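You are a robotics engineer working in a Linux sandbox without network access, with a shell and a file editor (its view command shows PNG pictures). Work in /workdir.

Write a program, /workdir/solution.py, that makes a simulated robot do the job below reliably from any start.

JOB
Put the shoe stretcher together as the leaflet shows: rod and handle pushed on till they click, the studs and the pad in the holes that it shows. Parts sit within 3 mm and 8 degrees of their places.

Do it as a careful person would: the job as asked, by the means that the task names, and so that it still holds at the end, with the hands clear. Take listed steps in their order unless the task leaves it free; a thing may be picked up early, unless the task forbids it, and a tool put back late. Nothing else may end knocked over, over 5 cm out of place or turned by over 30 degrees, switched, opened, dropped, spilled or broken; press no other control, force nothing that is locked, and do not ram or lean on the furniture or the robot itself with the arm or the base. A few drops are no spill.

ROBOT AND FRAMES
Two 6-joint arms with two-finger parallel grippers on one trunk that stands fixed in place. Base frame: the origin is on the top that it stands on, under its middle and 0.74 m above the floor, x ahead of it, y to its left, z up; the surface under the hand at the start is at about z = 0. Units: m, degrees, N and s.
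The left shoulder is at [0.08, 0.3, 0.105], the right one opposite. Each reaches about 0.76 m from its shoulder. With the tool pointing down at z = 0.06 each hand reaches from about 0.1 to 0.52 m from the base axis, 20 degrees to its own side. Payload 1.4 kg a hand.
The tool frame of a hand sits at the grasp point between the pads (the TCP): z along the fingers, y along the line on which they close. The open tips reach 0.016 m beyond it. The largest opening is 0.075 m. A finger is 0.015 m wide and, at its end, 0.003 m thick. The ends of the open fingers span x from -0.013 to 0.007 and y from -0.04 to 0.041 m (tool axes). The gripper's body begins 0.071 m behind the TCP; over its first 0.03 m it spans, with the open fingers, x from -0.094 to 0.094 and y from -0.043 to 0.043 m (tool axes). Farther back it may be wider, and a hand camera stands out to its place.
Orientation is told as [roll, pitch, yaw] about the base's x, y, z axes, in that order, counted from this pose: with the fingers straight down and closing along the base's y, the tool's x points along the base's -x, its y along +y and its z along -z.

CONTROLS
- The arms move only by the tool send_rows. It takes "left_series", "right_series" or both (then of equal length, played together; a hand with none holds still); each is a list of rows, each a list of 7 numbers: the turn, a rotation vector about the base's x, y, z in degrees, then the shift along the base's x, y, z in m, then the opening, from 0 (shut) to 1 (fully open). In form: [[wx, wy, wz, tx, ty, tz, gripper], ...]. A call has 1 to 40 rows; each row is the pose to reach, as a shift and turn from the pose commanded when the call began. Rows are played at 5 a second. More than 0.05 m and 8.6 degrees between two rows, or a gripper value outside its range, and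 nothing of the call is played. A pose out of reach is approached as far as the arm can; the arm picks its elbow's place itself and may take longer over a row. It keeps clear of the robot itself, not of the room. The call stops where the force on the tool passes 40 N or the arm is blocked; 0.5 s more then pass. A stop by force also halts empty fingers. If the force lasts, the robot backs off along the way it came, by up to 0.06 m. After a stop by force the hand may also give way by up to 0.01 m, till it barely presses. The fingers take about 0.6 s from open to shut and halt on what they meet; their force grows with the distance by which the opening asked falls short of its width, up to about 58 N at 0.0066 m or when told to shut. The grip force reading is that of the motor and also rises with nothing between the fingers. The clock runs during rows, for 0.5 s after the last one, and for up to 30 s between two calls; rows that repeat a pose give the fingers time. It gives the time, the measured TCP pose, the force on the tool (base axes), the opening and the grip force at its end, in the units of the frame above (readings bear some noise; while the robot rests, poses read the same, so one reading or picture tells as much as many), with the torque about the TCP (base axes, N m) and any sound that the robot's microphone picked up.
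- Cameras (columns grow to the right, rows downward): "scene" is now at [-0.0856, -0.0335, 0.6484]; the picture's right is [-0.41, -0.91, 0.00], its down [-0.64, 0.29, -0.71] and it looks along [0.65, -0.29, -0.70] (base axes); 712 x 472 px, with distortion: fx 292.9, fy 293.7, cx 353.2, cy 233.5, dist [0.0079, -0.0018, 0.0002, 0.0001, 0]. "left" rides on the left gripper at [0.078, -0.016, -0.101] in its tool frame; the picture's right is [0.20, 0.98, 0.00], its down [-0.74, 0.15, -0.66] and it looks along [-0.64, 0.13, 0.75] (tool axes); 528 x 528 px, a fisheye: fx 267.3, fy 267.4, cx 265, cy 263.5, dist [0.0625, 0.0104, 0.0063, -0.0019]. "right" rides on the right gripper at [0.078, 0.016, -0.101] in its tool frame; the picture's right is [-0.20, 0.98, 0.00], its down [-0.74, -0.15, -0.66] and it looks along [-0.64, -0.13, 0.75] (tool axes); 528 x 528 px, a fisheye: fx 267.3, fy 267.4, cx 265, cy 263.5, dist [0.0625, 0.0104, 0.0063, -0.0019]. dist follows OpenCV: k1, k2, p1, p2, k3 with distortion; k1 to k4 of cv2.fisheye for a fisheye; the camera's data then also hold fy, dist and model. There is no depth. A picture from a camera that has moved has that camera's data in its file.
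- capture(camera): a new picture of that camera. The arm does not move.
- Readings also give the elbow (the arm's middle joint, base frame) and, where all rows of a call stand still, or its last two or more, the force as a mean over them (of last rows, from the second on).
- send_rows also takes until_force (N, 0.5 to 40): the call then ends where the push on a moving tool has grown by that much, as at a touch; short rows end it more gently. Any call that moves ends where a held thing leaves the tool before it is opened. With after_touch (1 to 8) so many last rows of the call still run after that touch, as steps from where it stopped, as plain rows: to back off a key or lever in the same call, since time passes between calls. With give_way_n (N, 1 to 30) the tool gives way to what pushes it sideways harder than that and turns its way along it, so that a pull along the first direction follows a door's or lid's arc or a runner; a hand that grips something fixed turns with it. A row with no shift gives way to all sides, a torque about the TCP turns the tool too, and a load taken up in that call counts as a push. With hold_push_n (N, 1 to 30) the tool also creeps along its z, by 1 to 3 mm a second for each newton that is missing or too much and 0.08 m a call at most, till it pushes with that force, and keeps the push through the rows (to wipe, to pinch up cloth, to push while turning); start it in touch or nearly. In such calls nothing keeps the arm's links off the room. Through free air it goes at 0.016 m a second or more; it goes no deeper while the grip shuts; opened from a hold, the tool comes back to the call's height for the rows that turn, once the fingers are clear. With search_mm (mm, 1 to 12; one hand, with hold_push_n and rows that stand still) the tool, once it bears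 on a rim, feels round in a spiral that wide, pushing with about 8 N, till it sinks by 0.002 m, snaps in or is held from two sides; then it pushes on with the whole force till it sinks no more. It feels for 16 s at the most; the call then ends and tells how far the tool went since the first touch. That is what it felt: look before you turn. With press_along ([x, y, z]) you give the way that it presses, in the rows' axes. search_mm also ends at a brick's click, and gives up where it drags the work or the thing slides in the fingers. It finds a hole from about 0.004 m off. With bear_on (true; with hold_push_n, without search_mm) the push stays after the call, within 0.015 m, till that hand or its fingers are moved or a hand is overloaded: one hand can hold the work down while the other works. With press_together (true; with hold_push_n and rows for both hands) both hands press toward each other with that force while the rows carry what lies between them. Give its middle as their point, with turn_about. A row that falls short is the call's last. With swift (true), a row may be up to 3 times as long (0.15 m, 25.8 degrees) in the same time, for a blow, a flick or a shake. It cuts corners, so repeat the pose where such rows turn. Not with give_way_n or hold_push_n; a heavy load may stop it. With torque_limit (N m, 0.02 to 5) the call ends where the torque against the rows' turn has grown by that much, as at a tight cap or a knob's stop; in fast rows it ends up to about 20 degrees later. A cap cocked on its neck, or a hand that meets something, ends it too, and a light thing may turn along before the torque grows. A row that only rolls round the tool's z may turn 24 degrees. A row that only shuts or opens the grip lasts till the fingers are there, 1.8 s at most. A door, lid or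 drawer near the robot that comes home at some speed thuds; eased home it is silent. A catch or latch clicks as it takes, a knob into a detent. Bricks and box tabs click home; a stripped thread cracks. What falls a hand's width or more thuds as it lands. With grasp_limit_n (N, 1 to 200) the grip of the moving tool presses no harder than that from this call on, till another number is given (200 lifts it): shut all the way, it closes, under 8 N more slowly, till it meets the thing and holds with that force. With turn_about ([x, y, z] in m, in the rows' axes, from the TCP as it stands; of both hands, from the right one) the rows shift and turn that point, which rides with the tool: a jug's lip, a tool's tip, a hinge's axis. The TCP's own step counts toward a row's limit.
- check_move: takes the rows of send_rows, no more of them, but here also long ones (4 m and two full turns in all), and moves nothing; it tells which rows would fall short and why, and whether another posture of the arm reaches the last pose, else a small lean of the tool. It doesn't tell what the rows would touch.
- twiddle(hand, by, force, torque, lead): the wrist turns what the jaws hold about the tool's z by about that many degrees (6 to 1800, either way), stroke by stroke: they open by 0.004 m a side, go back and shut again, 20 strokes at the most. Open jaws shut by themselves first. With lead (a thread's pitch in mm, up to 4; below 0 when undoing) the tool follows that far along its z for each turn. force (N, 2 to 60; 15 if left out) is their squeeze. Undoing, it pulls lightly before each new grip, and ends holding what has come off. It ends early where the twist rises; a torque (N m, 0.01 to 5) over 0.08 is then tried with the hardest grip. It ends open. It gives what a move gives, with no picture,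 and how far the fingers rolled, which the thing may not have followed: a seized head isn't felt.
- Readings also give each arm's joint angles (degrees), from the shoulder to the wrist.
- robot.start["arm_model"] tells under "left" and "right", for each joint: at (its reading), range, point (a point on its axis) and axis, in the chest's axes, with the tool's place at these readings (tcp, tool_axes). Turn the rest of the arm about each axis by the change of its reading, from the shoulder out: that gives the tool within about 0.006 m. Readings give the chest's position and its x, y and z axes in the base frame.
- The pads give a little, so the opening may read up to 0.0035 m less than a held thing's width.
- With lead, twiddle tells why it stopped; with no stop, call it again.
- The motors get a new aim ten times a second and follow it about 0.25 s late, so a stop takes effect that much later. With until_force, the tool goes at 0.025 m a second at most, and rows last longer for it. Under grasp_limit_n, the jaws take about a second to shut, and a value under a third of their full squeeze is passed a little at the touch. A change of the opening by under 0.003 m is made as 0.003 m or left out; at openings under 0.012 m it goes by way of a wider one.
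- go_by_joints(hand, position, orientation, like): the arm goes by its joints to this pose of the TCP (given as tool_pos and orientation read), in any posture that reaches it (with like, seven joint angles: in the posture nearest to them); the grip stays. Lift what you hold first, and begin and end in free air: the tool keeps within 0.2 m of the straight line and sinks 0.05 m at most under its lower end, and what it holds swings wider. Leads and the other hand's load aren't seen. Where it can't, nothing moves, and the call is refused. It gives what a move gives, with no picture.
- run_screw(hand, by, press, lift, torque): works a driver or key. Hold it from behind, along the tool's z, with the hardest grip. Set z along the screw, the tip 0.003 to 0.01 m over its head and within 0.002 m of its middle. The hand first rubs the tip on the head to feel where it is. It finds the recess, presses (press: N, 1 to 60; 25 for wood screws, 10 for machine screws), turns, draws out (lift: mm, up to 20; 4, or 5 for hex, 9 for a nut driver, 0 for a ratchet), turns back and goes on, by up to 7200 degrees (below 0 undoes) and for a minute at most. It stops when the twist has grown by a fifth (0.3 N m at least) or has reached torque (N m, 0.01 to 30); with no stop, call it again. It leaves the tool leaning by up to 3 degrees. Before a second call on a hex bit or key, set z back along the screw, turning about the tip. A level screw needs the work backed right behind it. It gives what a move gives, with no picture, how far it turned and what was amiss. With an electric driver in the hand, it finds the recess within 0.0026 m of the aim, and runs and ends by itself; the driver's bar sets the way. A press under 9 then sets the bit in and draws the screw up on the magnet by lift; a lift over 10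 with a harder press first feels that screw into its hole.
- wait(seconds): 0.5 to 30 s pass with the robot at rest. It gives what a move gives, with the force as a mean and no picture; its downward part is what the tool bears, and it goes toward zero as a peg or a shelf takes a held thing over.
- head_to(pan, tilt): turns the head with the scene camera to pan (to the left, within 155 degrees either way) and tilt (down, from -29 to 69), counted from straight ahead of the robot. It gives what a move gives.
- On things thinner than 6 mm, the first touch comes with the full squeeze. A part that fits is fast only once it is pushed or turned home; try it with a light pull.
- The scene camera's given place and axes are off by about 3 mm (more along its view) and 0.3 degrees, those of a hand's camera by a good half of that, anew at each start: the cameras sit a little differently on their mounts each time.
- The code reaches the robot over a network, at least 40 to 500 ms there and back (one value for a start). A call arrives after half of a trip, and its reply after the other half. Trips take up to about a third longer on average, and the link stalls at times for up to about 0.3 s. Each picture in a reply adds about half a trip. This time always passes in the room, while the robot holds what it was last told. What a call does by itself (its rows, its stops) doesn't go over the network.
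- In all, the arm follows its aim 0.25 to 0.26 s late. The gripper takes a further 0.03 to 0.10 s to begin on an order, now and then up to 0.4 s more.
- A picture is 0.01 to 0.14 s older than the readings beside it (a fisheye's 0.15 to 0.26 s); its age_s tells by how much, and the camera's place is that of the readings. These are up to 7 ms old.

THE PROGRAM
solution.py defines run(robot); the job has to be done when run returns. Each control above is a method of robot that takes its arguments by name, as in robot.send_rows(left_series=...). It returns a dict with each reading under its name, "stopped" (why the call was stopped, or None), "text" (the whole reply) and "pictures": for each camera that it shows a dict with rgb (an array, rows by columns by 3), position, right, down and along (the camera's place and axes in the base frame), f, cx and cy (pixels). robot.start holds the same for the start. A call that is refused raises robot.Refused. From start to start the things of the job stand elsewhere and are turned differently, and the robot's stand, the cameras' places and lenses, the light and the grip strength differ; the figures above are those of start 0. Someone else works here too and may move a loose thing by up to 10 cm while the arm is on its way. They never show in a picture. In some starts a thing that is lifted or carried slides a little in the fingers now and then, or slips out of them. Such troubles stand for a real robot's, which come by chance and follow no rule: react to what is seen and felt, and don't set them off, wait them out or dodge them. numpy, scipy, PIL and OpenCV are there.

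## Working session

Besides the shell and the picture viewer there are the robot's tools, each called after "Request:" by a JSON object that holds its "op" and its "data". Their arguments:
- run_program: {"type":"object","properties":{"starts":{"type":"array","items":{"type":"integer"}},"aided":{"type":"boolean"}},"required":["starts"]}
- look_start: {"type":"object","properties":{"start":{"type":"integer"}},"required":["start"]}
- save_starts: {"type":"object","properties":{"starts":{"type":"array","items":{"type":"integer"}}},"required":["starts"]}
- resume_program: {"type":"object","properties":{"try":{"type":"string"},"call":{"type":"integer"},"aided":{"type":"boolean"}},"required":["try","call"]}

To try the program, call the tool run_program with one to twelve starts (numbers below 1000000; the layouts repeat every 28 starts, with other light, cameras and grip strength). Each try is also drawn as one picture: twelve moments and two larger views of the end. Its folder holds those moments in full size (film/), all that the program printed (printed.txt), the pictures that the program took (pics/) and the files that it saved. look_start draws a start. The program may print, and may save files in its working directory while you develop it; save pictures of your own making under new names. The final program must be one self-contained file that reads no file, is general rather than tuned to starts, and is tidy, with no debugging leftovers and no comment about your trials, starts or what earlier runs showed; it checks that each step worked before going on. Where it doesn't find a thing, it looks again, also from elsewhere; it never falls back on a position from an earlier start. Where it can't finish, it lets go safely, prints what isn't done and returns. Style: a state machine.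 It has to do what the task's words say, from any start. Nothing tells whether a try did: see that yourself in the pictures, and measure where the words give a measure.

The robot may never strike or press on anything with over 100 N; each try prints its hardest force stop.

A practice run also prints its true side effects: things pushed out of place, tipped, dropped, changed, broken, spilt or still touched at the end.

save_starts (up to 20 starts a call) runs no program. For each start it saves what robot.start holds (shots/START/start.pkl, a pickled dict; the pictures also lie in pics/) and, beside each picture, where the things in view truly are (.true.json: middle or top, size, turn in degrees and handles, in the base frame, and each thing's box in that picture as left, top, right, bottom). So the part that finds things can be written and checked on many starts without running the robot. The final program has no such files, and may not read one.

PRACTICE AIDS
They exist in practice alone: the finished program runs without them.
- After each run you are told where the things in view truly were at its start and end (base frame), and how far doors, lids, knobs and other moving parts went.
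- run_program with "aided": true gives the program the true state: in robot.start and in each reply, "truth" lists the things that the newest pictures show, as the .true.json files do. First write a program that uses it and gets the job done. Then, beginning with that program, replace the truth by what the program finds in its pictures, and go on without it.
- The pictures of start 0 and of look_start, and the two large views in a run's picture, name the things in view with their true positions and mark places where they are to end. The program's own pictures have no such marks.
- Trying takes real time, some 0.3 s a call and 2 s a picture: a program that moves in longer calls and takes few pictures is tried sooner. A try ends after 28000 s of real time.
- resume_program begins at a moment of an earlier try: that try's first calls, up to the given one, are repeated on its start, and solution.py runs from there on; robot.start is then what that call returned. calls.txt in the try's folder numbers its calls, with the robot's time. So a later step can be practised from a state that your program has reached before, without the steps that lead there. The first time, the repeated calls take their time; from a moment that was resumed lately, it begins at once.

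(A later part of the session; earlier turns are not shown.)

```bash
cd /workdir; cat src/a_geometry.py src/b_shapes.py src/b2_parts.py src/b3_parts.py
```

```text
import collections
import enum
import itertools
import math
import re

import cv2
import numpy as np
from scipy.spatial import ConvexHull
from scipy.spatial.transform import Rotation

# ---------------------------------------------------------------- geometry
# Metres and radians; a pose is a 4 x 4 matrix.

MM = 0.001
DEG = math.pi / 180
EX, EY, EZ = np.eye(3)


def skew(v):
    return np.array([[0, -v[2], v[1]], [v[2], 0, -v[0]], [-v[1], v[0], 0]])


def unit(v):
    return v / np.maximum(np.linalg.norm(v, axis=-1, keepdims=True), 1e-12)


def turn(vector):
    """The pose that turns by a rotation vector."""
    result = np.eye(4)
    result[:3, :3] = cv2.Rodrigues(np.asarray(vector, float))[0]
    return result


def shift(*vector):
    """The pose that shifts by x, y, z or by one vector."""
    result = np.eye(4)
    result[:3, 3] = np.ravel(vector)
    return result


def frame(x_axis, z_axis, origin):
    result = shift(origin)
    z_axis = unit(np.asarray(z_axis, float))
    y_axis = unit(np.cross(z_axis, x_axis))
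    result[:3, :3] = np.column_stack([np.cross(y_axis, z_axis), y_axis, z_axis])
    return result


def righted(pose, up=EZ):
    """The pose rolled about its x axis till its z axis is nearest to `up`."""
    return frame(pose[:3, 0], np.cross(pose[:3, 0], np.cross(up + 1e-6 * pose[:3, 2], pose[:3, 0])), pose[:3, 3])


def inverse(pose):
    result = np.eye(4)
    result[:3, :3] = pose[:3, :3].T
    result[:3, 3] = -pose[:3, 3] @ pose[:3, :3]
    return result


def carry(pose, points):
    return np.asarray(points) @ pose[:3, :3].T + pose[:3, 3]


def turn_between(start, end):
    """The rotation vector, in the outer axes, from one pose to another."""
    return Rotation.from_matrix(end[:3, :3] @ start[:3, :3].T).as_rotvec()


def nudged(pose, step):
    """The pose turned about its origin and shifted, both in the outer axes."""
    result = turn(step[:3]) @ pose
    result[:3, 3] = pose[:3, 3] + step[3:]
    return result


def twist_matrix(axes, origin):
    """Maps a step along `axes` (turn about `origin`, shift) to a twist in the base frame."""
    result = np.zeros((6, 6))
    result[:3, :3] = result[3:, 3:] = axes
    result[3:, :3] = skew(origin) @ axes
    return result


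def step_between(start, end):
    """The step that `nudged` takes from one pose to another."""
    return np.concatenate([turn_between(start, end), end[:3, 3] - start[:3, 3]])


def spread(degrees, millimetres):
    """The uncertainty of a pose: turns about and shifts along three axes."""
    return np.concatenate([np.broadcast_to(degrees, 3) * DEG, np.broadcast_to(millimetres, 3) * MM])


def heading(vector):
    return math.atan2(vector[1], vector[0])


def angle_between(a, b):
    return math.acos(np.clip(unit(a) @ unit(b), -1, 1))


# ---------------------------------------------------------------- arm kinematics

SIDES = ("left", "right")
SHOULDER = {"left": np.array([0.06, 0.3, 0.105]), "right": np.array([0.06, -0.3, 0.105])}
SHOULDER_OUT, UPPER_ARM, FOREARM, WRIST = 0.02, 0.264, 0.25224, 0.074
ELBOW_STRAIGHT = 13.76 * DEG
TOOL_OFFSET = np.array([0.044, 0, 0.1663])
JOINT_LOW = np.array([-148, -88, 14, -88, -88, -118]) * DEG
JOINT_HIGH = np.array([148, 118, 175, 88, 88, 118]) * DEG
STIFFNESS = np.array([80.0, 80, 80, 10, 10, 10])  # N m per radian that a joint lies off its aim
FINGERS_DOWN = np.diag([-1.0, 1, -1, 1])
MAX_OPENING = 0.075


class Chain:
    """An arm at given joint angles: a point on each joint's axis, the axes and the tool's pose."""

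    def __init__(self, side, q):
        out = np.array([math.cos(q[0]), math.sin(q[0]), 0])
        across = np.array([-out[1], out[0], 0])

        def slope(angle):
            return out * math.sin(angle) + EZ * math.cos(angle)

        pitch = q[1] + q[2] + q[3]
        shoulder = SHOULDER[side] + SHOULDER_OUT * out
        elbow = shoulder + UPPER_ARM * slope(q[1])
        wrist = elbow + FOREARM * slope(q[1] + q[2] - ELBOW_STRAIGHT)
        centre = wrist + WRIST * slope(pitch)
        swing = slope(pitch + math.pi / 2)
        z_axis = slope(pitch) * math.cos(q[4]) - across * math.sin(q[4])
        y_axis = across * math.cos(q[4]) + slope(pitch) * math.sin(q[4])
        cos, sin = math.cos(q[5]), math.sin(q[5])
        self.tool = np.eye(4)
        self.tool[:3, :3] = np.array([swing * cos + y_axis * sin, y_axis * cos - swing * sin, z_axis]).T
        self.tool[:3, 3] = centre + self.tool[:3, :3] @ TOOL_OFFSET
        self.points = np.array([SHOULDER[side], shoulder, elbow, wrist, centre, centre])
        self.axes = np.array([EZ, across, across, across, swing, z_axis])

    def twists(self):
        return np.vstack([self.axes.T, np.cross(self.points, self.axes).T])

    def torques(self, force, point):
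        """The joint torques that exert `force` at `point`."""
        return np.cross(self.axes, point - self.points) @ force

    def weight_torques(self):
        """The torques that the arm's own weight puts on its joints."""
        masses = ((1.5, self.points[1:3].mean(0), 2), (1.0, self.points[2:4].mean(0), 3),
                  (0.9, self.points[4], 4), (0.8, carry(self.tool, [-0.035, 0, -0.1]), 6))
        return sum(self.torques(-9.81 * kg * EZ, at) * (np.arange(6) < n) for kg, at, n in masses)


def solve_joints(side, tools):
    """The joint angles for one tool pose or many, whatever their limits; NaN beyond the arm's length."""
    axes = tools[..., :3, :3]
    x, y, z = np.moveaxis(tools[..., :3, 3] - axes @ TOOL_OFFSET - SHOULDER[side], -1, 0)
    q0 = np.arctan2(y, x)
    cos, sin = np.cos(q0)[..., None], np.sin(q0)[..., None]
    outward, across = cos * axes[..., 0, :] + sin * axes[..., 1, :], cos * axes[..., 1, :] - sin * axes[..., 0, :]
    pitch = (np.arctan2(outward[..., 2], axes[..., 2, 2]) + 0.5) % (2 * math.pi) - 0.5
    out, up = np.hypot(x, y) - SHOULDER_OUT - WRIST * np.sin(pitch), z - WRIST * np.cos(pitch)
    bend = (out * out + up * up - UPPER_ARM ** 2 - FOREARM ** 2) / (2 * UPPER_ARM * FOREARM)
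    bend = np.arccos(np.where(np.abs(bend) <= 1, bend, np.nan))
    q1 = np.arctan2(out, up) - np.arctan2(FOREARM * np.sin(bend), UPPER_ARM + FOREARM * np.cos(bend))
    q2 = bend + ELBOW_STRAIGHT
    return np.stack([q0, q1, q2, pitch - q1 - q2, np.arcsin(np.clip(-across[..., 2], -1, 1)),
                     np.arctan2(across[..., 0], across[..., 1])], axis=-1)


def joint_room(q):
    """How far each joint is from its nearer limit (below 0: beyond it, or out of reach)."""
    return np.nan_to_num(np.minimum(q - JOINT_LOW, JOINT_HIGH - q), nan=-math.pi)


def read_tool(reply, side):
    pose = shift(reply[side + "_tool_pos"])
    pose[:3, :3] = Rotation.from_euler("xyz", reply[side + "_orientation"], degrees=True).as_matrix()
    return pose @ FINGERS_DOWN


def read_joints(reply, side):
    """The joint angles; the tool's pose gives them more finely, except with a stretched elbow."""
    q = np.delete(np.array(reply[side + "_joint angles"], float), 2) * DEG
    q[4] -= math.pi / 2
    if side == "left":
        q[[0, 4, 5]] *= -1
    fine = solve_joints(side, read_tool(reply, side))
    return fine if np.abs(fine - q).max() < 1.0 * DEG else q


# ---------------------------------------------------------------- shapes

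class Solid:
    """A convex piece of a thing, given by its corners in millimetres.

    colour: what its outline is matched to (None: it only hides and blocks). roughness: how far the
    model may be off. margin: by how much it is widened where it hides other things. upright: it is
    the bright band on a mirroring rod, which stays on top however the rod is rolled.
    """

    def __init__(self, corners, colour=None, roughness=0.1, margin=0.5, opaque=True, samples=70, blur=0.3,
                 upright=False):
        hull = ConvexHull(np.asarray(corners, float) * MM)
        self.corners = hull.points[hull.vertices]
        self.colour, self.opaque, self.samples, self.blur = colour, opaque, samples, blur
        self.roughness, self.margin, self.upright = roughness * MM, margin * MM, upright
        self.centre = (self.corners.min(0) + self.corners.max(0)) / 2
        self.radius = np.linalg.norm(self.corners - self.centre, axis=1).max()
        _, first, plane_of = np.unique(np.round(hull.equations, 6) + 0.0, axis=0, return_index=True, return_inverse=True)
        self.planes, plane_of = hull.equations[first], plane_of.ravel()
        self.thickness = max(np.ptp(self.corners, axis=0).min(), np.sort(np.ptp(self.corners, axis=0))[1] / 2)
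        edges = [(*np.delete(hull.simplices[i], k), plane_of[i], plane_of[j])
                 for i, row in enumerate(hull.neighbors) for k, j in enumerate(row) if plane_of[i] < plane_of[j]]
        edges = np.array(edges)
        self.edge_ends, self.edge_planes = hull.points[edges[:, :2]], edges[:, 2:]
        gap = np.clip(self.radius / 8, 2.5 * MM, 20 * MM)
        along = np.vstack([np.linspace(a, b, 2 + int(np.linalg.norm(b - a) / gap)) for a, b in self.edge_ends])
        along = along[np.argsort(-np.linalg.norm(along - self.centre, axis=1))]
        self.probes = along[np.unique(np.round(along / gap), axis=0, return_index=True)[1]]

    def clearance(self, points):
        """A lower bound on the points' distances from the solid (below 0: inside)."""
        return (points @ self.planes[:, :3].T + self.planes[:, 3]).max(-1)

    def span(self, eye, rays, margin):
        """The distances at which rays enter and leave the solid."""
        height = self.planes[:, :3] @ eye + self.planes[:, 3] - margin
        closing = rays @ self.planes[:, :3].T
        distance = -height / np.where(np.abs(closing) < 1e-12, 1e-12, closing)
        entering = closing <= -1e-12
        return np.where(entering, distance, -np.inf).max(1), np.where(entering, np.inf, distance).min(1)

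    def outline(self, eye, spacing):
        """Points on the outline as seen from `eye`, `spacing` radians apart, and their outward normals."""
        facing = self.planes[:, :3] @ eye + self.planes[:, 3] > 0
        ends = self.edge_ends[facing[self.edge_planes[:, 0]] != facing[self.edge_planes[:, 1]]] - eye
        if len(ends) == 0:
            return np.zeros((0, 3)), np.zeros((0, 3))
        normals = np.cross(ends[:, 0], ends[:, 1])
        angles = np.arctan2(np.linalg.norm(normals, axis=1), np.einsum("ij,ij->i", ends[:, 0], ends[:, 1]))
        normals = unit(normals) * -np.sign(normals @ (self.centre - eye))[:, None]
        passed = np.cumsum(angles)
        marks = np.arange(spacing / 2, passed[-1], spacing)
        edge = np.searchsorted(passed, marks)
        left = passed[edge] - marks
        weights = np.column_stack([np.sin(left), np.sin(angles[edge] - left)]) / np.linalg.norm(ends[edge], axis=2)
        weights /= weights.sum(1, keepdims=True)
        return eye + np.einsum("ij,ijk->ik", weights, ends[edge]), normals[edge]


def box(xs, ys, zs):
    return np.array(list(itertools.product(xs, ys, zs)), float)


def lathe(profile, sides=32):
    """Corners of a body turned about x, from (x, radius) pairs."""
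    angles = np.arange(sides) * 2 * math.pi / sides
    return np.array([[x, radius * math.cos(a), radius * math.sin(a)] for x, radius in profile for a in angles])


def disc(centre, normal, radius, colour, **options):
    corners = lathe([(0, radius), (0.02, radius)], 20)
    return Solid(carry(frame(normal, np.cross(normal, EY), centre), corners), colour, opaque=False, **options)


# Each part's frame has its origin on the side that goes on first and x along the way it comes off.
# The board's frame lies on the mat, x along the board toward the stretcher's handle, y toward the leaflet.

MAT_HEIGHT, RACK_HEIGHT = 0.009, 0.0073
G = dict(
    toe_x=[-152, -149, -142, -130, -112, -90, -66, -35, -1],
    toe_w=[2.6, 11.4, 19.8, 28, 35, 38.8, 39, 32, 25.8],
    toe_h=[8.4, 15.4, 20.8, 25, 27.5, 30, 34.5, 41, 44], toe_n=[3.4, 3.9],
    hx=[-116, -91, -66, -39], hy=[17.], hz=[2.5, 5.5, 9.7, 15.5], hr=[2.5], bush=[8.9, 4.], axis=[24.],
    heel_x=[0.5, 20, 34, 44, 51, 54], heel_w=[26, 26, 26, 23, 17, 8], heel_z=[46, 46, 39, 3, 1.5], heel_ring=[9, 4, 0, 54.5],
    rod=[143, 4, 20, 26, 8], band=[2.4, 3.2, 0.5], spacer=[40, 12], handle=[33.5, 9, 26.5, 6, 27], hbore=[4.2], sbore=[4.5],
    stud=[8, 7, 7, 10, 3.1, 11.4], pad=[14, 7.5, 11, 10.3, 5, 11.8], rack=[7.5, 285, 60], mat=[292, 157],
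)
import os, json
if os.path.exists("/workdir/dev/G.json"):
    G.update(json.load(open("/workdir/dev/G.json")))

POSTS = [(-260.5, -30, 9), (-212.5, -30, 9), (-164.5, -30, 9), (-235.5, 30, 9)]
CRADLES = [(-47, -9.3, 4, 12.5, 24), (42, -9.3, 4, 12.5, 24), (125, -9.2, 4, 16, 19), (146, -9.2, 4, 16, 19), (229, 15, 4, 13, 20), (244, 15, 4, 13, 17)]


def make_shapes(G):
    AXIS = G["axis"][0]
    a = np.linspace(0, math.pi, 17)
    toe = [[[x, w * np.sign(math.cos(t)) * abs(math.cos(t)) ** e, h * abs(math.sin(t)) ** e - AXIS] for t in a]
           for x, w, h in zip(G["toe_x"], G["toe_w"], G["toe_h"]) for e in [2 / np.interp(x, [-152, 0], G["toe_n"])]]
    holes = [(x, s * G["hy"][0], z) for x, z in zip(G["hx"][:3], G["hz"][:3]) for s in (1, -1)] + [(G["hx"][3], 0, G["hz"][3])]
    h0, hs, top, foot, hf = G["heel_z"]
    heel = [[27.25 + (x - 27.25) * (1 - inset / 27), s * y * (1 - inset / 26), z - AXIS]
            for x, y in zip(G["heel_x"], G["heel_w"]) for s in (1, -1)
            for z, inset in ((0, foot), (hf, 0), (hs, 0), (h0, top))]
    L, rr, c0, c1, cr = G["rod"]
    hl, hr, bx, br, bl = G["handle"]
    bw, bt, bb = G["band"]
    band = [[x, bw * math.sin(t), (bt - bb) / 2 + (bt + bb) / 2 * math.cos(t)] for x in (0, L) for t in np.arange(16) * math.pi / 8]

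    def button(g, colour):
        r0, h0, r1, h1, r2, h2 = g
        return [Solid(lathe([(0, r0), (h0, r0), (h1, r1), (h2, r2)]), colour), Solid(lathe([(-13, 2.3), (0, 2.3)], 12))]
    rz, ru, rv = G["rack"]
    mu, mv = G["mat"]
    return {
        "board": [Solid(box((-mu, mu), (-mv, mv), (-0.02, 0)), "mat", opaque=False, samples=200, blur=0.15),
                  Solid(box((-300, 300), (-165, 165), (-9, -0.1)), margin=0)],
        "rack": [Solid(box((-ru, ru), (-rv, rv), (rz - 0.02, rz)), "wood", opaque=False, samples=120),
                 Solid(box((0.2 - ru, ru - 0.2), (0.2 - rv, rv - 0.2), (0, rz - 0.2)), "wood", roughness=0, margin=0, samples=0)]
                + [Solid(carry(frame(EZ, EX, (x, y, 0)), lathe([(7, r), (23.3, r)], 12)), margin=0) for x, y, r in POSTS]
                + [Solid(box((x - dx, x + dx), (y + s * dy, y + s * (dy - 7)), (7, z)), margin=0.5) for x, y, dx, dy, z in CRADLES for s in (1, -1)],
        "leaflet": [Solid(np.vstack([box((-210, 210), (-96.5, -93), (0,)), box((-210, 210), (56, 59.5), (265,))]), "white", roughness=1.5, margin=3),
                    Solid(np.vstack([box((-210, 210), (-93, 96.5), (0,)), box((-210, 210), (59.5,), (265,))]) * [0.99, 1, 0.99], "white", samples=0)],
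        "toe": [Solid(np.vstack(toe[:6]), "beech", roughness=0.4, samples=70, blur=0.4), Solid(np.vstack(toe[5:]), "beech", roughness=0.4, samples=70, blur=0.4),
                Solid(lathe([(x, G["bush"][0]) for x in G["bush"][1:]]), "brass", opaque=False, roughness=0.2)]
               + [disc(np.array(h), (-0.15, h[1] * 0.005, 1), G["hr"][0], "hole", blur=1.0) for h in holes],
        "heel": [Solid(heel, "beech", roughness=0.3, samples=120)]
                + [Solid(lathe([(x, G["heel_ring"][0]) for x in G["heel_ring"][i:i + 2]]), "brass", opaque=False) for i in (1, 3)],
        "rod": [Solid(band, "steel", roughness=0.3, samples=120, blur=1.0, upright=True), Solid(lathe([(c0, cr), (c1, cr)]), "brass"),
                Solid(lathe([(0, rr), (L, rr)], 12))],
        "spacer": [Solid(lathe([(0, G["spacer"][1]), (G["spacer"][0], G["spacer"][1])]), "black")],
        "handle": [Solid(lathe([(0, hr), (hl, hr)]), "red"),
                   Solid(carry(frame(EY, EZ, (bx, 0, 0)), lathe([(-bl, br - 1), (1 - bl, br), (bl - 1, br), (bl, br - 1)], 20)), "red")],
        "stud1": button(G["stud"], "white"), "stud2": button(G["stud"], "white"), "stud3": button(G["stud"], "white"),
        "pad": button(G["pad"], "blue"),
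    }


SHAPES = make_shapes(G)
HOLES = [(x, s * G["hy"][0], z) for x, z in zip(G["hx"][:3], G["hz"][:3]) for s in (1, -1)] + [(G["hx"][3], 0, G["hz"][3])]

F = dict(f=[6, -2, 3, 16, 7, -24, 7, 0, 0])
if os.path.exists("/workdir/dev/F.json"):
    F.update(json.load(open("/workdir/dev/F.json")))


def make_fingers(F):
    x0, x1, t0, z0, x2, x3, t1, y0, y1 = F["f"]
    tip = np.vstack([box((x0, x1), (y0, t0), (z0,)), box((x2, x3), (y1, t1), (-14,))])
    root = np.vstack([box((x2 + 0.1, x3 - 0.1), (y1 - 0.1, t1 + 0.1), (-13,)), box((7, -62), (0, 26), (-50,)), box((7, -88), (0, 26), (-72,))])
    return {sign: [Solid(tip * [1, sign, 1], "finger", margin=1.0), Solid(root * [1, sign, 1], "finger", margin=2, samples=0)] for sign in (1, -1)}


FINGERS = make_fingers(F)
PALM = Solid(box((7, -90), (-46, 46), (-61, -95)), margin=2)
NECK = Solid(carry(frame(EZ, EX, (-44, 0, 0)), lathe([(-200, 31), (-90, 31)], 12)), margin=2)
CAMERA_BLOCK = Solid(box((-18, 18), (-18, 18), (-26, 3)), margin=5)
LIMBS = [Solid(lathe([(-40, radius), (length / MM + 40, radius)], 8), margin=10)
         for length, radius in ((0.105, 50), (UPPER_ARM, 50), (FOREARM, 45), (WRIST, 45))]
HAND_CAMERA = {side: frame((0.203 * s, 0.979, 0), (-0.643, 0.133 * s, 0.754), (0.078, -0.016 * s, -0.101))
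               for side, s in (("left", 1), ("right", -1))}


FIXTURES = [Solid(box((-1000, 1500), (-1500, 1500), (-50, 0))), Solid(lathe([(0, 60), (700, 60)], 12)[:, ::-1], margin=10)]


def part_solids(name, pose):
    return [(solid, righted(pose) if solid.upright else pose) for solid in SHAPES[name]]


def hand_solids(side, opening):
    """The gripper's solids with their poses in the tool's frame."""
    result = [(solid, shift(0, sign * opening / 2, 0)) for sign in (1, -1) for solid in FINGERS[sign]]
    return result + [(PALM, np.eye(4)), (NECK, np.eye(4)), (CAMERA_BLOCK, HAND_CAMERA[side])]


def arm_solids(chain):
    points = [chain.points[0] * [1, 1, 0], *chain.points[1:5]]
    return [(solid, frame(unit(b - a), chain.axes[1], a)) for solid, a, b in zip(LIMBS, points, points[1:])]




# ---------------------------------------------------------------- how the parts are held and where they belong

UP = frame(EZ, -EX, (0, 0, 0))
TIP_LENGTH, TIP_HALF_WIDTH = 15.35 * MM, 6 * MM


class Grip:
    """A way to hold a part: the tool's pose in the part's frame and the point midway between the pads."""

    def __init__(self, cost, tool, point, width, mounts):
        self.cost, self.tool, self.point, self.width, self.mounts = cost, tool, point, width, mounts

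    def opening(self, play):
        return min(self.width + play, MAX_OPENING)


def pinches(cost, point, width, depths, pitches, base=FINGERS_DOWN, mounts=True, pitch_cost=0.0):
    """Grips that close along the y of `base` on a point (mm), with the fingertips a depth (mm) past it.

    The hand is pitched about that line, with its camera on either side; the mouth's side is better.
    """
    point = np.array(point) * MM
    return [Grip(cost + 1.2 * flip + 0.5 * rank + pitch_cost * pitch ** 2,
                 shift(point) @ base @ turn(pitch * EY) @ turn(flip * math.pi * EZ) @ shift(0, 0, depth * MM - TIP_LENGTH),
                 point, width * MM, mounts)
            for pitch in np.array(pitches) * DEG for flip in (0, 1) for rank, depth in enumerate(depths)]


def spins(degrees):
    return [turn(angle * DEG * EX) for angle in range(0, 360, degrees)]


def lying(name, attitude, key=0):
    """A thing in an attitude with its lowest point at height 0 and its solid number `key` over the origin."""
    lowest = min(carry(attitude, solid.corners)[:, 2].min() for solid in SHAPES[name] if solid.opaque)
    return shift(*-carry(attitude, SHAPES[name][key].centre)[:2], -lowest) @ attitude


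class Part:
    """All that is known of a part beforehand.

    seat: its pose at home in the toe block's frame. entry: how far (mm) it is engaged there.
    twins: turns that leave it looking the same. rests: how it may lie on a level top, the usual way
    first. push: the force that seats it, or the most that is tried if it clicks.
    """

    def __init__(self, name, seat, entry, grips, twins, rests, push, clicks=False, key=0):
        self.seat, self.entry, self.grips, self.twins = seat, entry * MM, grips, twins
        self.rests, self.key = [lying(name, attitude, key) for attitude in rests], key
        self.push, self.clicks = push, clicks
        self.on_rod = abs(seat[0, 0]) > 0.5


def button(name, hole, width, head, slope):
    base = inverse(UP) @ FINGERS_DOWN
    grips = pinches(0, (head, 0, 0), width, [1.7], range(-60, 61, 10), base, pitch_cost=4)
    grips += pinches(1, (head, 0, 0), width, [1.7], range(70, 291, 20), base, mounts=False)
    return Part(name, shift(np.array(HOLES[hole]) * MM) @ UP, 13, grips, spins(15),
                [turn(-slope * DEG * EY), turn(90 * DEG * EY)], 18)


def heel_grips():
    around, above = range(-180, 180, 10), range(-60, 61, 10)
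    grips = [grip for cost, x in ((0, 20), (0.2, 10), (0.2, 30)) for grip in pinches(cost, (x, 0, 2), 52, [4], around)]
    grips += pinches(0.3, (20, 0, 13), 52, [4], above)
    return grips + pinches(0.5, (27.2, 0, 11), 53, [4], around, turn(90 * DEG * EZ) @ FINGERS_DOWN, mounts=False)


PARTS = {
    "rod": Part("rod", shift(-0.0206, 0, 0), 20.6,
                [grip for cost, x in ((0, 85), (0.3, 70), (0.6, 55), (0.3, 100))
                 for grip in pinches(cost, (x, 0, 0), 8, [6, 2.5], range(-50, 51, 10))],
                spins(15), [turn(1.86 * DEG * EY)], 34, clicks=True, key=1),
    "spacer": Part("spacer", shift(0.0059, 0, 0), 116.5, pinches(0, (19.75, 0, 0), 23.6, [5], range(-60, 61, 10)),
                   spins(15), [np.eye(4), UP], 6),
    "heel": Part("heel", shift(0.0459, 0, 0), 76.5, heel_grips(), spins(360),
                 spins(90) + [UP], 8),
    "handle": Part("handle", shift(0.1005, 0, 0), 22,
                   pinches(0, (25.75, 0, 0), 53.6, [6, 3], range(-60, 61, 10)),
                   spins(180), [np.eye(4)], 34, clicks=True),
    "stud1": button("stud1", 0, 16, 3.7, 24), "stud2": button("stud2", 3, 16, 3.7, 24),
    "stud3": button("stud3", 4, 16, 3.7, 24), "pad": button("pad", 6, 27.4, 4.2, 41),
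}
```

```bash
cd /workdir; cat src/c_vision.py
```

```text
# ---------------------------------------------------------------- pictures

MAT_COLOUR = np.array([85.0, 97.0, 90.0])


def ramp(values, zero, one):
    return np.clip((values - zero) / (one - zero), 0, 1)


def sample(image, pixels):
    flat = pixels.reshape(len(pixels), -1, 2).astype(np.float32)
    values = cv2.remap(image, flat[..., 0], flat[..., 1], cv2.INTER_LINEAR, borderMode=cv2.BORDER_REPLICATE)
    return values.reshape(pixels.shape[:-1] + image.shape[2:])


class Picture:
    """One picture with its lens; colours are judged relative to the green mat's."""

    def __init__(self, camera, data):
        self.camera = camera
        self.raw = np.asarray(data["rgb"], np.float32)
        self.size = np.array(self.raw.shape[1::-1])
        self.focal = np.array([data["f"], data["fy"]])
        self.centre = np.array([data["cx"], data["cy"]])
        self.fisheye = data["model"] == "fisheye"
        self.bend = np.array(data["dist"][:4] if self.fisheye else [*data["dist"][:2], 0, 0])
        self.given_pose = frame(data["right"], data["along"], data["position"])
        self.balance(MAT_COLOUR)

    def balance(self, mat_colour, saturation=1.0):
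        self.rgb = cv2.GaussianBlur(self.raw, (0, 0), 0.6) * (MAT_COLOUR / mat_colour).astype(np.float32)
        logs = np.log(self.rgb + 4) - np.log(MAT_COLOUR + 4).astype(np.float32)
        self.tones = (logs[..., 0] - logs[..., 1]) / saturation, (logs[..., 2] - logs[..., 1]) / saturation, logs[..., 1]
        self.masks = {}

    def _distort(self, t):
        k, s = self.bend, t * t
        return t * (1 + s * (k[0] + s * (k[1] + s * (k[2] + s * k[3]))))

    def pixels(self, points):
        """Where points in the camera's frame appear."""
        off = np.hypot(points[..., 0], points[..., 1])
        angle = np.minimum(np.arctan2(off, points[..., 2]), 1.4)
        radius = self._distort(angle if self.fisheye else np.tan(np.minimum(angle, 1.1)))
        return points[..., :2] * (radius / np.maximum(off, 1e-12))[..., None] * self.focal + self.centre

    def rays(self, pixels):
        plane = (pixels - self.centre) / self.focal
        radius = np.linalg.norm(plane, axis=-1, keepdims=True)
        grid = np.linspace(0, 1.9 if not self.fisheye else 1.4, 1500)
        t = np.interp(radius, self._distort(grid), grid)
        angle = t if self.fisheye else np.arctan(t)
        return np.concatenate([unit(plane) * np.sin(angle), np.cos(angle)], axis=-1)

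    def shows(self, pixels, border=4):
        inside = ((pixels > border) & (pixels < self.size - 1 - border)).all(-1)
        return inside & (np.linalg.norm(pixels - self.centre, axis=-1) < 305) if self.fisheye else inside

    def mask(self, colour):
        """How well each pixel has one of the named colours, from 0 to 1."""
        if colour not in self.masks:
            self.masks[colour] = self._judge(colour, *self.tones).astype(np.float32)
        return self.masks[colour]

    def _judge(self, colour, red, blue, light):
        if colour == "mat":
            return ramp(red - 0.3 * blue, 0.16, 0.05) * ramp(np.abs(blue), 0.22, 0.10) * ramp(light, -1.2, -0.8)
        if colour == "wood":
            return (ramp(red - 0.5 * blue, 0.16, 0.34) * ramp(red + blue, 0.55, 0.35) * ramp(blue, -0.70, -0.52)
                    * ramp(light, -1.1, -0.7))
        if colour == "beech":
            return self.mask("wood") * ramp(red, 0.32, 0.39)
        if colour == "brass":
            return ramp(blue + 0.6 * red, -0.17, -0.38) * ramp(blue, -0.35, -0.55)
        if colour == "red":
            return ramp(red + blue, 0.35, 0.70) * ramp(red, 0.4, 0.65)
        if colour == "blue":
            return ramp(blue - red, 0.2, 0.5)
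        if colour == "steel":
            return ramp(red, 0.04, 0.11) * ramp(red - blue, 0.55, 0.35) * ramp(red, 0.33, 0.26) * ramp(light, -0.6, -0.4)
        if colour == "hole":
            around = cv2.morphologyEx(np.ascontiguousarray(self.rgb[..., 0]), cv2.MORPH_CLOSE, np.ones((27, 27)))
            return ramp(self.rgb[..., 0] / (around + 1), 0.75, 0.45)
        grey = ramp(blue, -0.16, -0.05) * ramp(blue, 0.40, 0.28) * ramp(red, 0.45, 0.3)
        if colour == "finger":
            return ramp(light, -0.15, -0.4) * ramp(blue, -0.35, -0.2) * ramp(np.abs(red - 0.15), 0.35, 0.2)
        if colour == "black":
            return grey * ramp(light, 0.05, -0.2) * np.maximum(ramp(red + blue, 0.03, 0.12), ramp(light, -0.45, -0.7))
        return grey * ramp(light, 0.15, 0.4)

    def find_edges(self, pixels, normals, reach, colour):
        """Along each outward normal, the offset at which `colour` ends, and how sure that is.

        Sureness is -1 where the colour goes on past the outline, so that there is nothing to be seen.
        """
        steps = np.arange(-math.ceil(reach.max()) - 2.5, math.ceil(reach.max()) + 2.6, 0.5)
        line = pixels[:, None] + steps[:, None] * normals[:, None]
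        along = (normals[:, ::-1] * [1, -1])[:, None]
        signal = 300 * self.tones[0][..., None].repeat(2, -1) if colour == "steel" else self.rgb  # steel mirrors lamps
        rgb = sum(sample(signal, line + k * along) for k in (-1, 0, 1)) / 3
        mask = sample(self.mask(colour), line)
        slope = (rgb[:, 7:-3] - rgb[:, 3:-7])
        slope = np.linalg.norm(slope - 0.45 * slope.mean(-1, keepdims=True), axis=-1)
        inner, outer = np.maximum(mask[:, :-10], mask[:, 2:-8]), np.minimum(mask[:, 10:], mask[:, 8:-2])
        sure = (inner - outer) * ramp(slope, 3, 12)
        steps = steps[5:-5]
        peak = (slope[:, 1:-1] >= slope[:, :-2]) & (slope[:, 1:-1] > slope[:, 2:])
        near = np.abs(steps[1:-1]) / reach[:, None]
        score = sure[:, 1:-1] * peak * (near <= 1) * (1 - 0.5 * near) * np.minimum(slope[:, 1:-1], 60) ** 0.3
        rows, best = np.arange(len(pixels)), score.argmax(1) + 1
        before, at, after = (slope[rows, best + k] for k in (-1, 0, 1))
        offset = steps[best] + 0.25 * (before - after) / np.minimum(before - 2 * at + after, -1e-6)
        sure = np.where(score[rows, best - 1] > 0, sure[rows, best], 0)
        blank = mask[:, np.abs(np.abs(np.arange(mask.shape[1]) - mask.shape[1] // 2) - 5) <= 1].min(1) > 0.25
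        return offset, np.where(sure > 0.25, sure, -1.0 * blank)


# ---------------------------------------------------------------- the world as the robot believes it

class Body:
    """A rigid thing, placed relative to a parent: another body, a hand or the base (None)."""

    def __init__(self, name, states):
        self.name, self.states = name, states
        self.parent = None
        self.local = None


class Outline:
    """Points on the visible outline of one solid in one picture."""

    def __init__(self, body, solid, points, normals):
        self.body, self.solid, self.points, self.normals = body, solid, points, normals


class Match:
    """How a thing's outline agrees with a picture: points on an edge, points that tell anything, all points."""

    def __init__(self, agreed=0, telling=0, shown=0):
        self.agreed, self.telling, self.shown = agreed, telling, shown
        self.share = agreed / max(telling, 0.5 * shown, 1)

    def __add__(self, other):
        return Match(self.agreed + other.agreed, self.telling + other.telling, self.shown + other.shown)

    def confirms(self):
        return self.agreed >= 12 and self.share >= 0.6

    def refutes(self):
        return self.telling >= 15 and self.agreed < 0.4 * self.telling


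class World:
    """A Kalman filter over the places of all things and over the errors of arms and cameras.

    An arm's errors are its joints' offsets, their sag under the arm's weight, a shift of its foot,
    a slack that fades as it moves, and its camera's seat. Pictures correct everything together, by
    matching the outlines of the things' models to colour edges.
    """

    ARM_SPREAD = np.concatenate([
        np.array([1.5, 1.5, 1.5, 3, 3, 3]) * DEG, np.array([0, 0.6, 0.6, 6, 6, 0]) * 1e-3, [5 * MM] * 3,
        [0.25 * DEG] * 3, [0.8 * MM] * 3, [0.2 * DEG] * 3, [1.3 * MM, 1.3 * MM, 2.5 * MM]])
    OFFSET, SAG, FOOT, SLACK, SEAT = slice(0, 6), slice(6, 12), slice(12, 15), slice(15, 21), slice(21, 27)
    USUAL_SAG = np.array([0, 1, 1, 10, 10, 0]) * 1e-3
    SCENE_SPREAD = np.array([0.3 * DEG] * 3 + [3 * MM, 3 * MM, 5 * MM])

    def __init__(self, start):
        count = len(self.ARM_SPREAD)
        self.states = {"left": slice(0, count), "right": slice(count, 2 * count),
                       "scene": slice(2 * count, 2 * count + 6)}
        first = 2 * count + 6
        self.bodies = {name: Body(name, slice(first + 6 * i, first + 6 * i + 6)) for i, name in enumerate(SHAPES)}
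        self.errors = np.zeros(first)
        for side in SIDES:
            self.errors[self.states[side]][self.SAG] = self.USUAL_SAG
        spread = np.concatenate([self.ARM_SPREAD, self.ARM_SPREAD, self.SCENE_SPREAD, np.zeros(6 * len(SHAPES))])
        self.cov = np.diag(spread ** 2)
        self.joints = {side: read_joints(start, side) for side in SIDES}
        self.opening = {side: start[side + "_opening"] for side in SIDES}
        self.mount = {side: inverse(read_tool(start, side)) @ Picture(side, start["pictures"][side]).given_pose
                      for side in SIDES}
        self.mount_readings = {side: 0 for side in SIDES}
        self.colours = {}

    # -- arms

    def learn_mount(self, picture):
        """Averages the readings of a camera's place on its hand."""
        side = picture.camera
        self.mount_readings[side] += 1
        old, new = self.mount[side], inverse(Chain(side, self.joints[side]).tool) @ picture.given_pose
        self.mount[side] = nudged(old, step_between(old, new) / self.mount_readings[side])

    def take_readings(self, reply):
        for side in SIDES:
            q = read_joints(reply, side)
            travel = np.abs(q - self.joints[side]).max()
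            self.joints[side], self.opening[side] = q, reply[side + "_opening"]
            self.loosen_arm(side, math.exp(-travel / (25 * DEG) - 0.01))

    def loosen_arm(self, side, keep):
        slack = np.arange(self.states[side].start, self.states[side].stop)[self.SLACK]
        self.errors[slack] *= keep
        self.cov[slack] *= keep
        self.cov[:, slack] *= keep
        self.cov[slack, slack] += (1 - keep ** 2) * self.ARM_SPREAD[self.SLACK] ** 2

    def true_chain(self, side, q):
        errors = self.errors[self.states[side]]
        return Chain(side, q + errors[self.OFFSET] + errors[self.SAG] * Chain(side, q).weight_torques())

    def hand_at(self, side, q):
        """Where the hand truly is when the joints read q."""
        errors = self.errors[self.states[side]]
        tool = shift(errors[self.FOOT]) @ self.true_chain(side, q).tool
        return tool @ nudged(np.eye(4), errors[self.SLACK])

    def rough_joints(self, side, tools):
        """The joint readings for one pose of the hand or many, but for the arm's sag."""
        errors = self.errors[self.states[side]]
        bare = shift(-errors[self.FOOT]) @ tools @ inverse(nudged(np.eye(4), errors[self.SLACK]))
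        return solve_joints(side, bare) - errors[self.OFFSET]

    def joints_for(self, side, tool):
        """The joint readings that truly bring the hand to a pose."""
        q = self.rough_joints(side, tool)
        return q - self.errors[self.states[side]][self.SAG] * Chain(side, q).weight_torques()

    # -- poses and how they depend on the state

    def pose(self, name):
        if name is None:
            return np.eye(4)
        if name in SIDES:
            return self.hand_at(name, self.joints[name])
        return self.pose(self.bodies[name].parent) @ self.bodies[name].local

    def relative(self, name, to):
        return inverse(self.pose(to)) @ self.pose(name)

    def twists(self, name):
        result = np.zeros((6, len(self.cov)))
        if name in SIDES:
            own, tool = result[:, self.states[name]], self.pose(name)
            own[:, self.OFFSET] = self.true_chain(name, self.joints[name]).twists()
            own[:, self.SAG] = own[:, self.OFFSET] * Chain(name, self.joints[name]).weight_torques()
            own[3:, self.FOOT] = np.eye(3)
            own[:, self.SLACK] = twist_matrix(tool[:3, :3], tool[:3, 3])
        elif name is not None:
            body = self.bodies[name]
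            result = self.twists(body.parent)
            result[:, body.states] = twist_matrix(self.pose(body.parent)[:3, :3], self.pose(name)[:3, 3])
        return result

    def camera_pose(self, picture):
        if picture.camera == "scene":
            return picture.given_pose @ nudged(np.eye(4), self.errors[self.states["scene"]])
        return self.pose(picture.camera) @ self.hand_camera(picture.camera)

    def hand_camera(self, side):
        return self.mount[side] @ nudged(np.eye(4), self.errors[self.states[side]][self.SEAT])

    def camera_twists(self, picture):
        pose = self.camera_pose(picture)
        own = twist_matrix(pose[:3, :3], pose[:3, 3])
        if picture.camera == "scene":
            result = self.twists(None)
            result[:, self.states["scene"]] = own
        else:
            result = self.twists(picture.camera)
            result[:, self.states[picture.camera]][:, self.SEAT] = own
        return result

    def snapshot(self):
        return self.errors.copy(), self.cov.copy(), {n: (b.parent, b.local) for n, b in self.bodies.items()}

    def restore(self, snapshot):
        self.errors, self.cov = snapshot[0].copy(), snapshot[1].copy()
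        for name, (parent, local) in snapshot[2].items():
            self.bodies[name].parent, self.bodies[name].local = parent, local

    def _step(self, step):
        self.errors = self.errors + step[:len(self.errors)]
        for body in self.known():
            body.local = nudged(body.local, step[body.states])

    def root(self, name):
        """The hand that carries a thing, or None."""
        while name in self.bodies:
            name = self.bodies[name].parent
        return name

    def family(self, name):
        """A thing and all that is on it."""
        return [name] + [member for body in self.known() if body.parent == name for member in self.family(body.name)]

    def load(self, side):
        """The things that a hand carries."""
        return [body.name for body in self.known() if self.root(body.name) == side]

    def known(self):
        return [body for body in self.bodies.values() if self.is_known(body.name)]

    def is_known(self, name):
        body = self.bodies.get(name)
        return body is None or (body.local is not None and self.is_known(body.parent))

    # -- changing beliefs about bodies

    def place(self, name, parent, local, spread):
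        """Forgets a body's past. `spread`: turns and shifts in the parent's axes."""
        body = self.bodies[name]
        body.parent, body.local = parent, local
        self.cov[body.states] = 0
        self.cov[:, body.states] = 0
        self.loosen(name, spread)

    def loosen(self, name, spread):
        states = self.bodies[name].states
        self.cov[states, states] += np.diag(np.square(spread))

    def attach(self, name, parent):
        """Gives a body a new parent; it stays where it is."""
        body, change = self.bodies[name], np.eye(len(self.cov))
        change[body.states] = self._steps(name, parent)
        self.cov = change @ self.cov @ change.T
        body.parent, body.local = parent, self.relative(name, parent)

    def constrain(self, name, reference, misfit):
        """Tells the filter that misfit(pose relative to `reference`) is 0, give or take 1."""
        pose = self.relative(name, reference)
        value = np.asarray(misfit(pose))
        slopes = np.transpose([(misfit(nudged(pose, 1e-6 * e)) - value) / 1e-6 for e in np.eye(6)])
        slopes = slopes @ self._steps(name, reference)
        gain = self.cov @ slopes.T @ np.linalg.inv(slopes @ self.cov @ slopes.T + np.eye(len(value)))
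        self.cov = self.cov - gain @ slopes @ self.cov
        self._step(-gain @ value)

    def _steps(self, name, reference):
        """How a body's pose relative to another depends on the state."""
        axes = twist_matrix(self.pose(reference)[:3, :3], self.pose(name)[:3, 3])
        return np.linalg.solve(axes, self.twists(name) - self.twists(reference))

    # -- seeing

    def placed_solids(self, camera=None):
        """(owner, solid, pose) of all that is known; of the robot, all that this camera can see."""
        result = []
        for body in self.known():
            result += [(body.name, *entry) for entry in part_solids(body.name, self.pose(body.name))]
        for side in SIDES:
            hand = self.pose(side)
            result += [(side, solid, hand @ pose) for solid, pose in hand_solids(side, self.opening[side])
                       if side != camera or solid is not CAMERA_BLOCK]
            if side != camera:
                result += [(side + " arm", solid, pose)
                           for solid, pose in arm_solids(self.true_chain(side, self.joints[side]))]
        return result

    @staticmethod
    def hidden(points, eye, solids, owner=None, own_solid=None):
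        """Which points have something in front of them, or a like-coloured part of their body behind."""
        result = np.zeros(len(points), bool)
        distance = np.linalg.norm(points - eye, axis=1)
        rays = (points - eye) / distance[:, None]
        for name, solid, pose in solids:
            if solid is own_solid or not solid.opaque or (name == owner and solid.colour is None):
                continue
            margin = solid.margin if name != owner else -3 * solid.roughness * (not own_solid.opaque)
            to_centre = carry(pose, solid.centre) - eye
            near = ~result & (to_centre @ to_centre - (rays @ to_centre) ** 2 < (solid.radius + margin) ** 2)
            if near.any():
                enter, leave = solid.span(carry(inverse(pose), eye), rays[near] @ pose[:3, :3], margin)
                blends = name == owner and solid.colour == own_solid.colour
                result[near] = (enter < leave) & (leave > 0) & (blends | (enter < distance[near] - 0.4 * MM))
        return result

    def outlines(self, picture, names):
        camera = self.camera_pose(picture)
        solids = self.placed_solids(picture.camera)
        result = []
        for name, solid, pose in solids:
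            if name not in names or solid.colour is None or not solid.samples:
                continue
            points, normals = solid.outline(carry(inverse(pose), camera[:3, 3]), 2.5 / picture.focal[0])
            points, normals = carry(pose, points), normals @ pose[:3, :3].T
            keep = picture.shows(picture.pixels(carry(inverse(camera), points)))
            keep[keep] = ~self.hidden(points[keep], camera[:3, 3], solids, name, solid)
            keep = np.flatnonzero(keep)
            if len(keep) > 2:
                keep = keep[::1 + len(keep) // solid.samples]
                result.append(Outline(name, solid, points[keep], normals[keep]))
        return result

    def colours_on(self, picture, name, xs, ys, z):
        """The colours at the visible ones of a grid of points on a thing."""
        camera = self.camera_pose(picture)
        points = carry(self.pose(name), box(np.arange(*xs, 0.012), np.arange(*ys, 0.012), (z,)))
        pixels = picture.pixels(carry(inverse(camera), points))
        keep = picture.shows(pixels) & ~self.hidden(points, camera[:3, 3], self.placed_solids(picture.camera))
        return sample(cv2.blur(picture.raw, (3, 3)), pixels[keep]) if keep.any() else np.zeros((0, 3))

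    def balance(self, picture):
        """Sets the picture's colours by the mat and the rack, wherever enough of them shows."""
        mat, saturation = self.colours.get(picture.camera, (None, 1.0))
        colours = self.colours_on(picture, "board", (-0.27, 0.28), (-0.005, 0.14), 0.001)
        if len(colours) > (5 if mat is None else 40):
            redness = (colours[:, 0] + 1) / (colours[:, 1] + 1)
            mat = np.median(colours[redness < np.percentile(redness, 30) + 0.06], axis=0)
            colours = self.colours_on(picture, "rack", (-0.27, 0.28), (-0.045, 0.05), 0.009) if self.is_known("rack") else []
            if len(colours) > 40:
                logs = np.log(colours * MAT_COLOUR / mat + 4) - np.log(MAT_COLOUR + 4)
                saturation = float(np.clip(np.median(logs[:, 0] - logs[:, 1]) / 0.30, 0.75, 1.3))
            self.colours[picture.camera] = mat, saturation
        picture.balance(MAT_COLOUR if mat is None else mat, saturation)

    def measure(self, picture, outline, slopes, reach):
        """For each outline point: how far outside it the edge lies (pixels), and how sure that is."""
        local = carry(inverse(self.camera_pose(picture)), outline.points)
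        outward = outline.normals @ self.camera_pose(picture)[:3, :3]
        pixels = picture.pixels(local)
        normals = unit(picture.pixels(local + 1e-5 * outward) - pixels)
        spread = np.sqrt(np.maximum(np.einsum("ij,ij->i", slopes @ self.cov, slopes), 0))
        offset, sure = picture.find_edges(pixels, normals, np.minimum(3 * spread + 2.5, reach), outline.solid.colour)
        seen = picture.rays(pixels + offset[:, None] * normals)
        return picture.focal[0] * np.einsum("ij,ij->i", seen, outward), sure

    def fit(self, picture, names, reaches=(24, 14, 8, 4, 2.5, 2.5), passive=(), start=None):
        """Corrects the state by the outlines of the named things and gives the Match of each.

        The search for edges narrows through `reaches` (pixels) and begins a step `start` from the
        present state. `passive` things are only compared.
        """
        prior, total = self.snapshot(), np.zeros(len(self.cov)) if start is None else start
        self._step(total)
        for reach in reaches:
            eye, camera_twists = self.camera_pose(picture)[:3, 3], self.camera_twists(picture)
            twists = {name: self.twists(name) - camera_twists for name in names}
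            information, pull = np.zeros_like(self.cov), np.zeros(len(self.cov))
            matched = {name: np.zeros(3) for name in names}
            for outline in self.outlines(picture, names):
                scale = picture.focal[0] / np.linalg.norm(outline.points - eye, axis=1, keepdims=True)
                slopes = scale * np.hstack([np.cross(outline.points, outline.normals), outline.normals])
                slopes = slopes @ twists[outline.body]
                offset, sure = self.measure(picture, outline, slopes, reach)
                noise = np.hypot(0.6, outline.solid.roughness * scale[:, 0])
                weight = np.maximum(sure, 0) * (outline.body not in passive) / (noise ** 2 + (reach / 10) ** 2)
                weight /= 1 + (offset / np.maximum(reach / 3, noise)) ** 2
                target, common = offset + slopes @ total, weight @ slopes
                share = 1 / (weight.sum() + 1 / outline.solid.blur ** 2)  # an outline may seem evenly too wide
                information += slopes.T @ (weight[:, None] * slopes) - share * np.outer(common, common)
                pull += (weight * target) @ slopes - share * common * (weight @ target)
                matched[outline.body] += [np.sum((sure > 0) & (np.abs(offset) < 0.6 + noise)), np.sum(sure >= 0), len(sure)]
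            cov = np.linalg.solve(np.eye(len(total)) + prior[1] @ information, prior[1])
            total = cov @ pull
            self.restore(prior)
            self._step(total)
        self.cov = (cov + cov.T) / 2
        return {name: Match(*counts) for name, counts in matched.items()}
```

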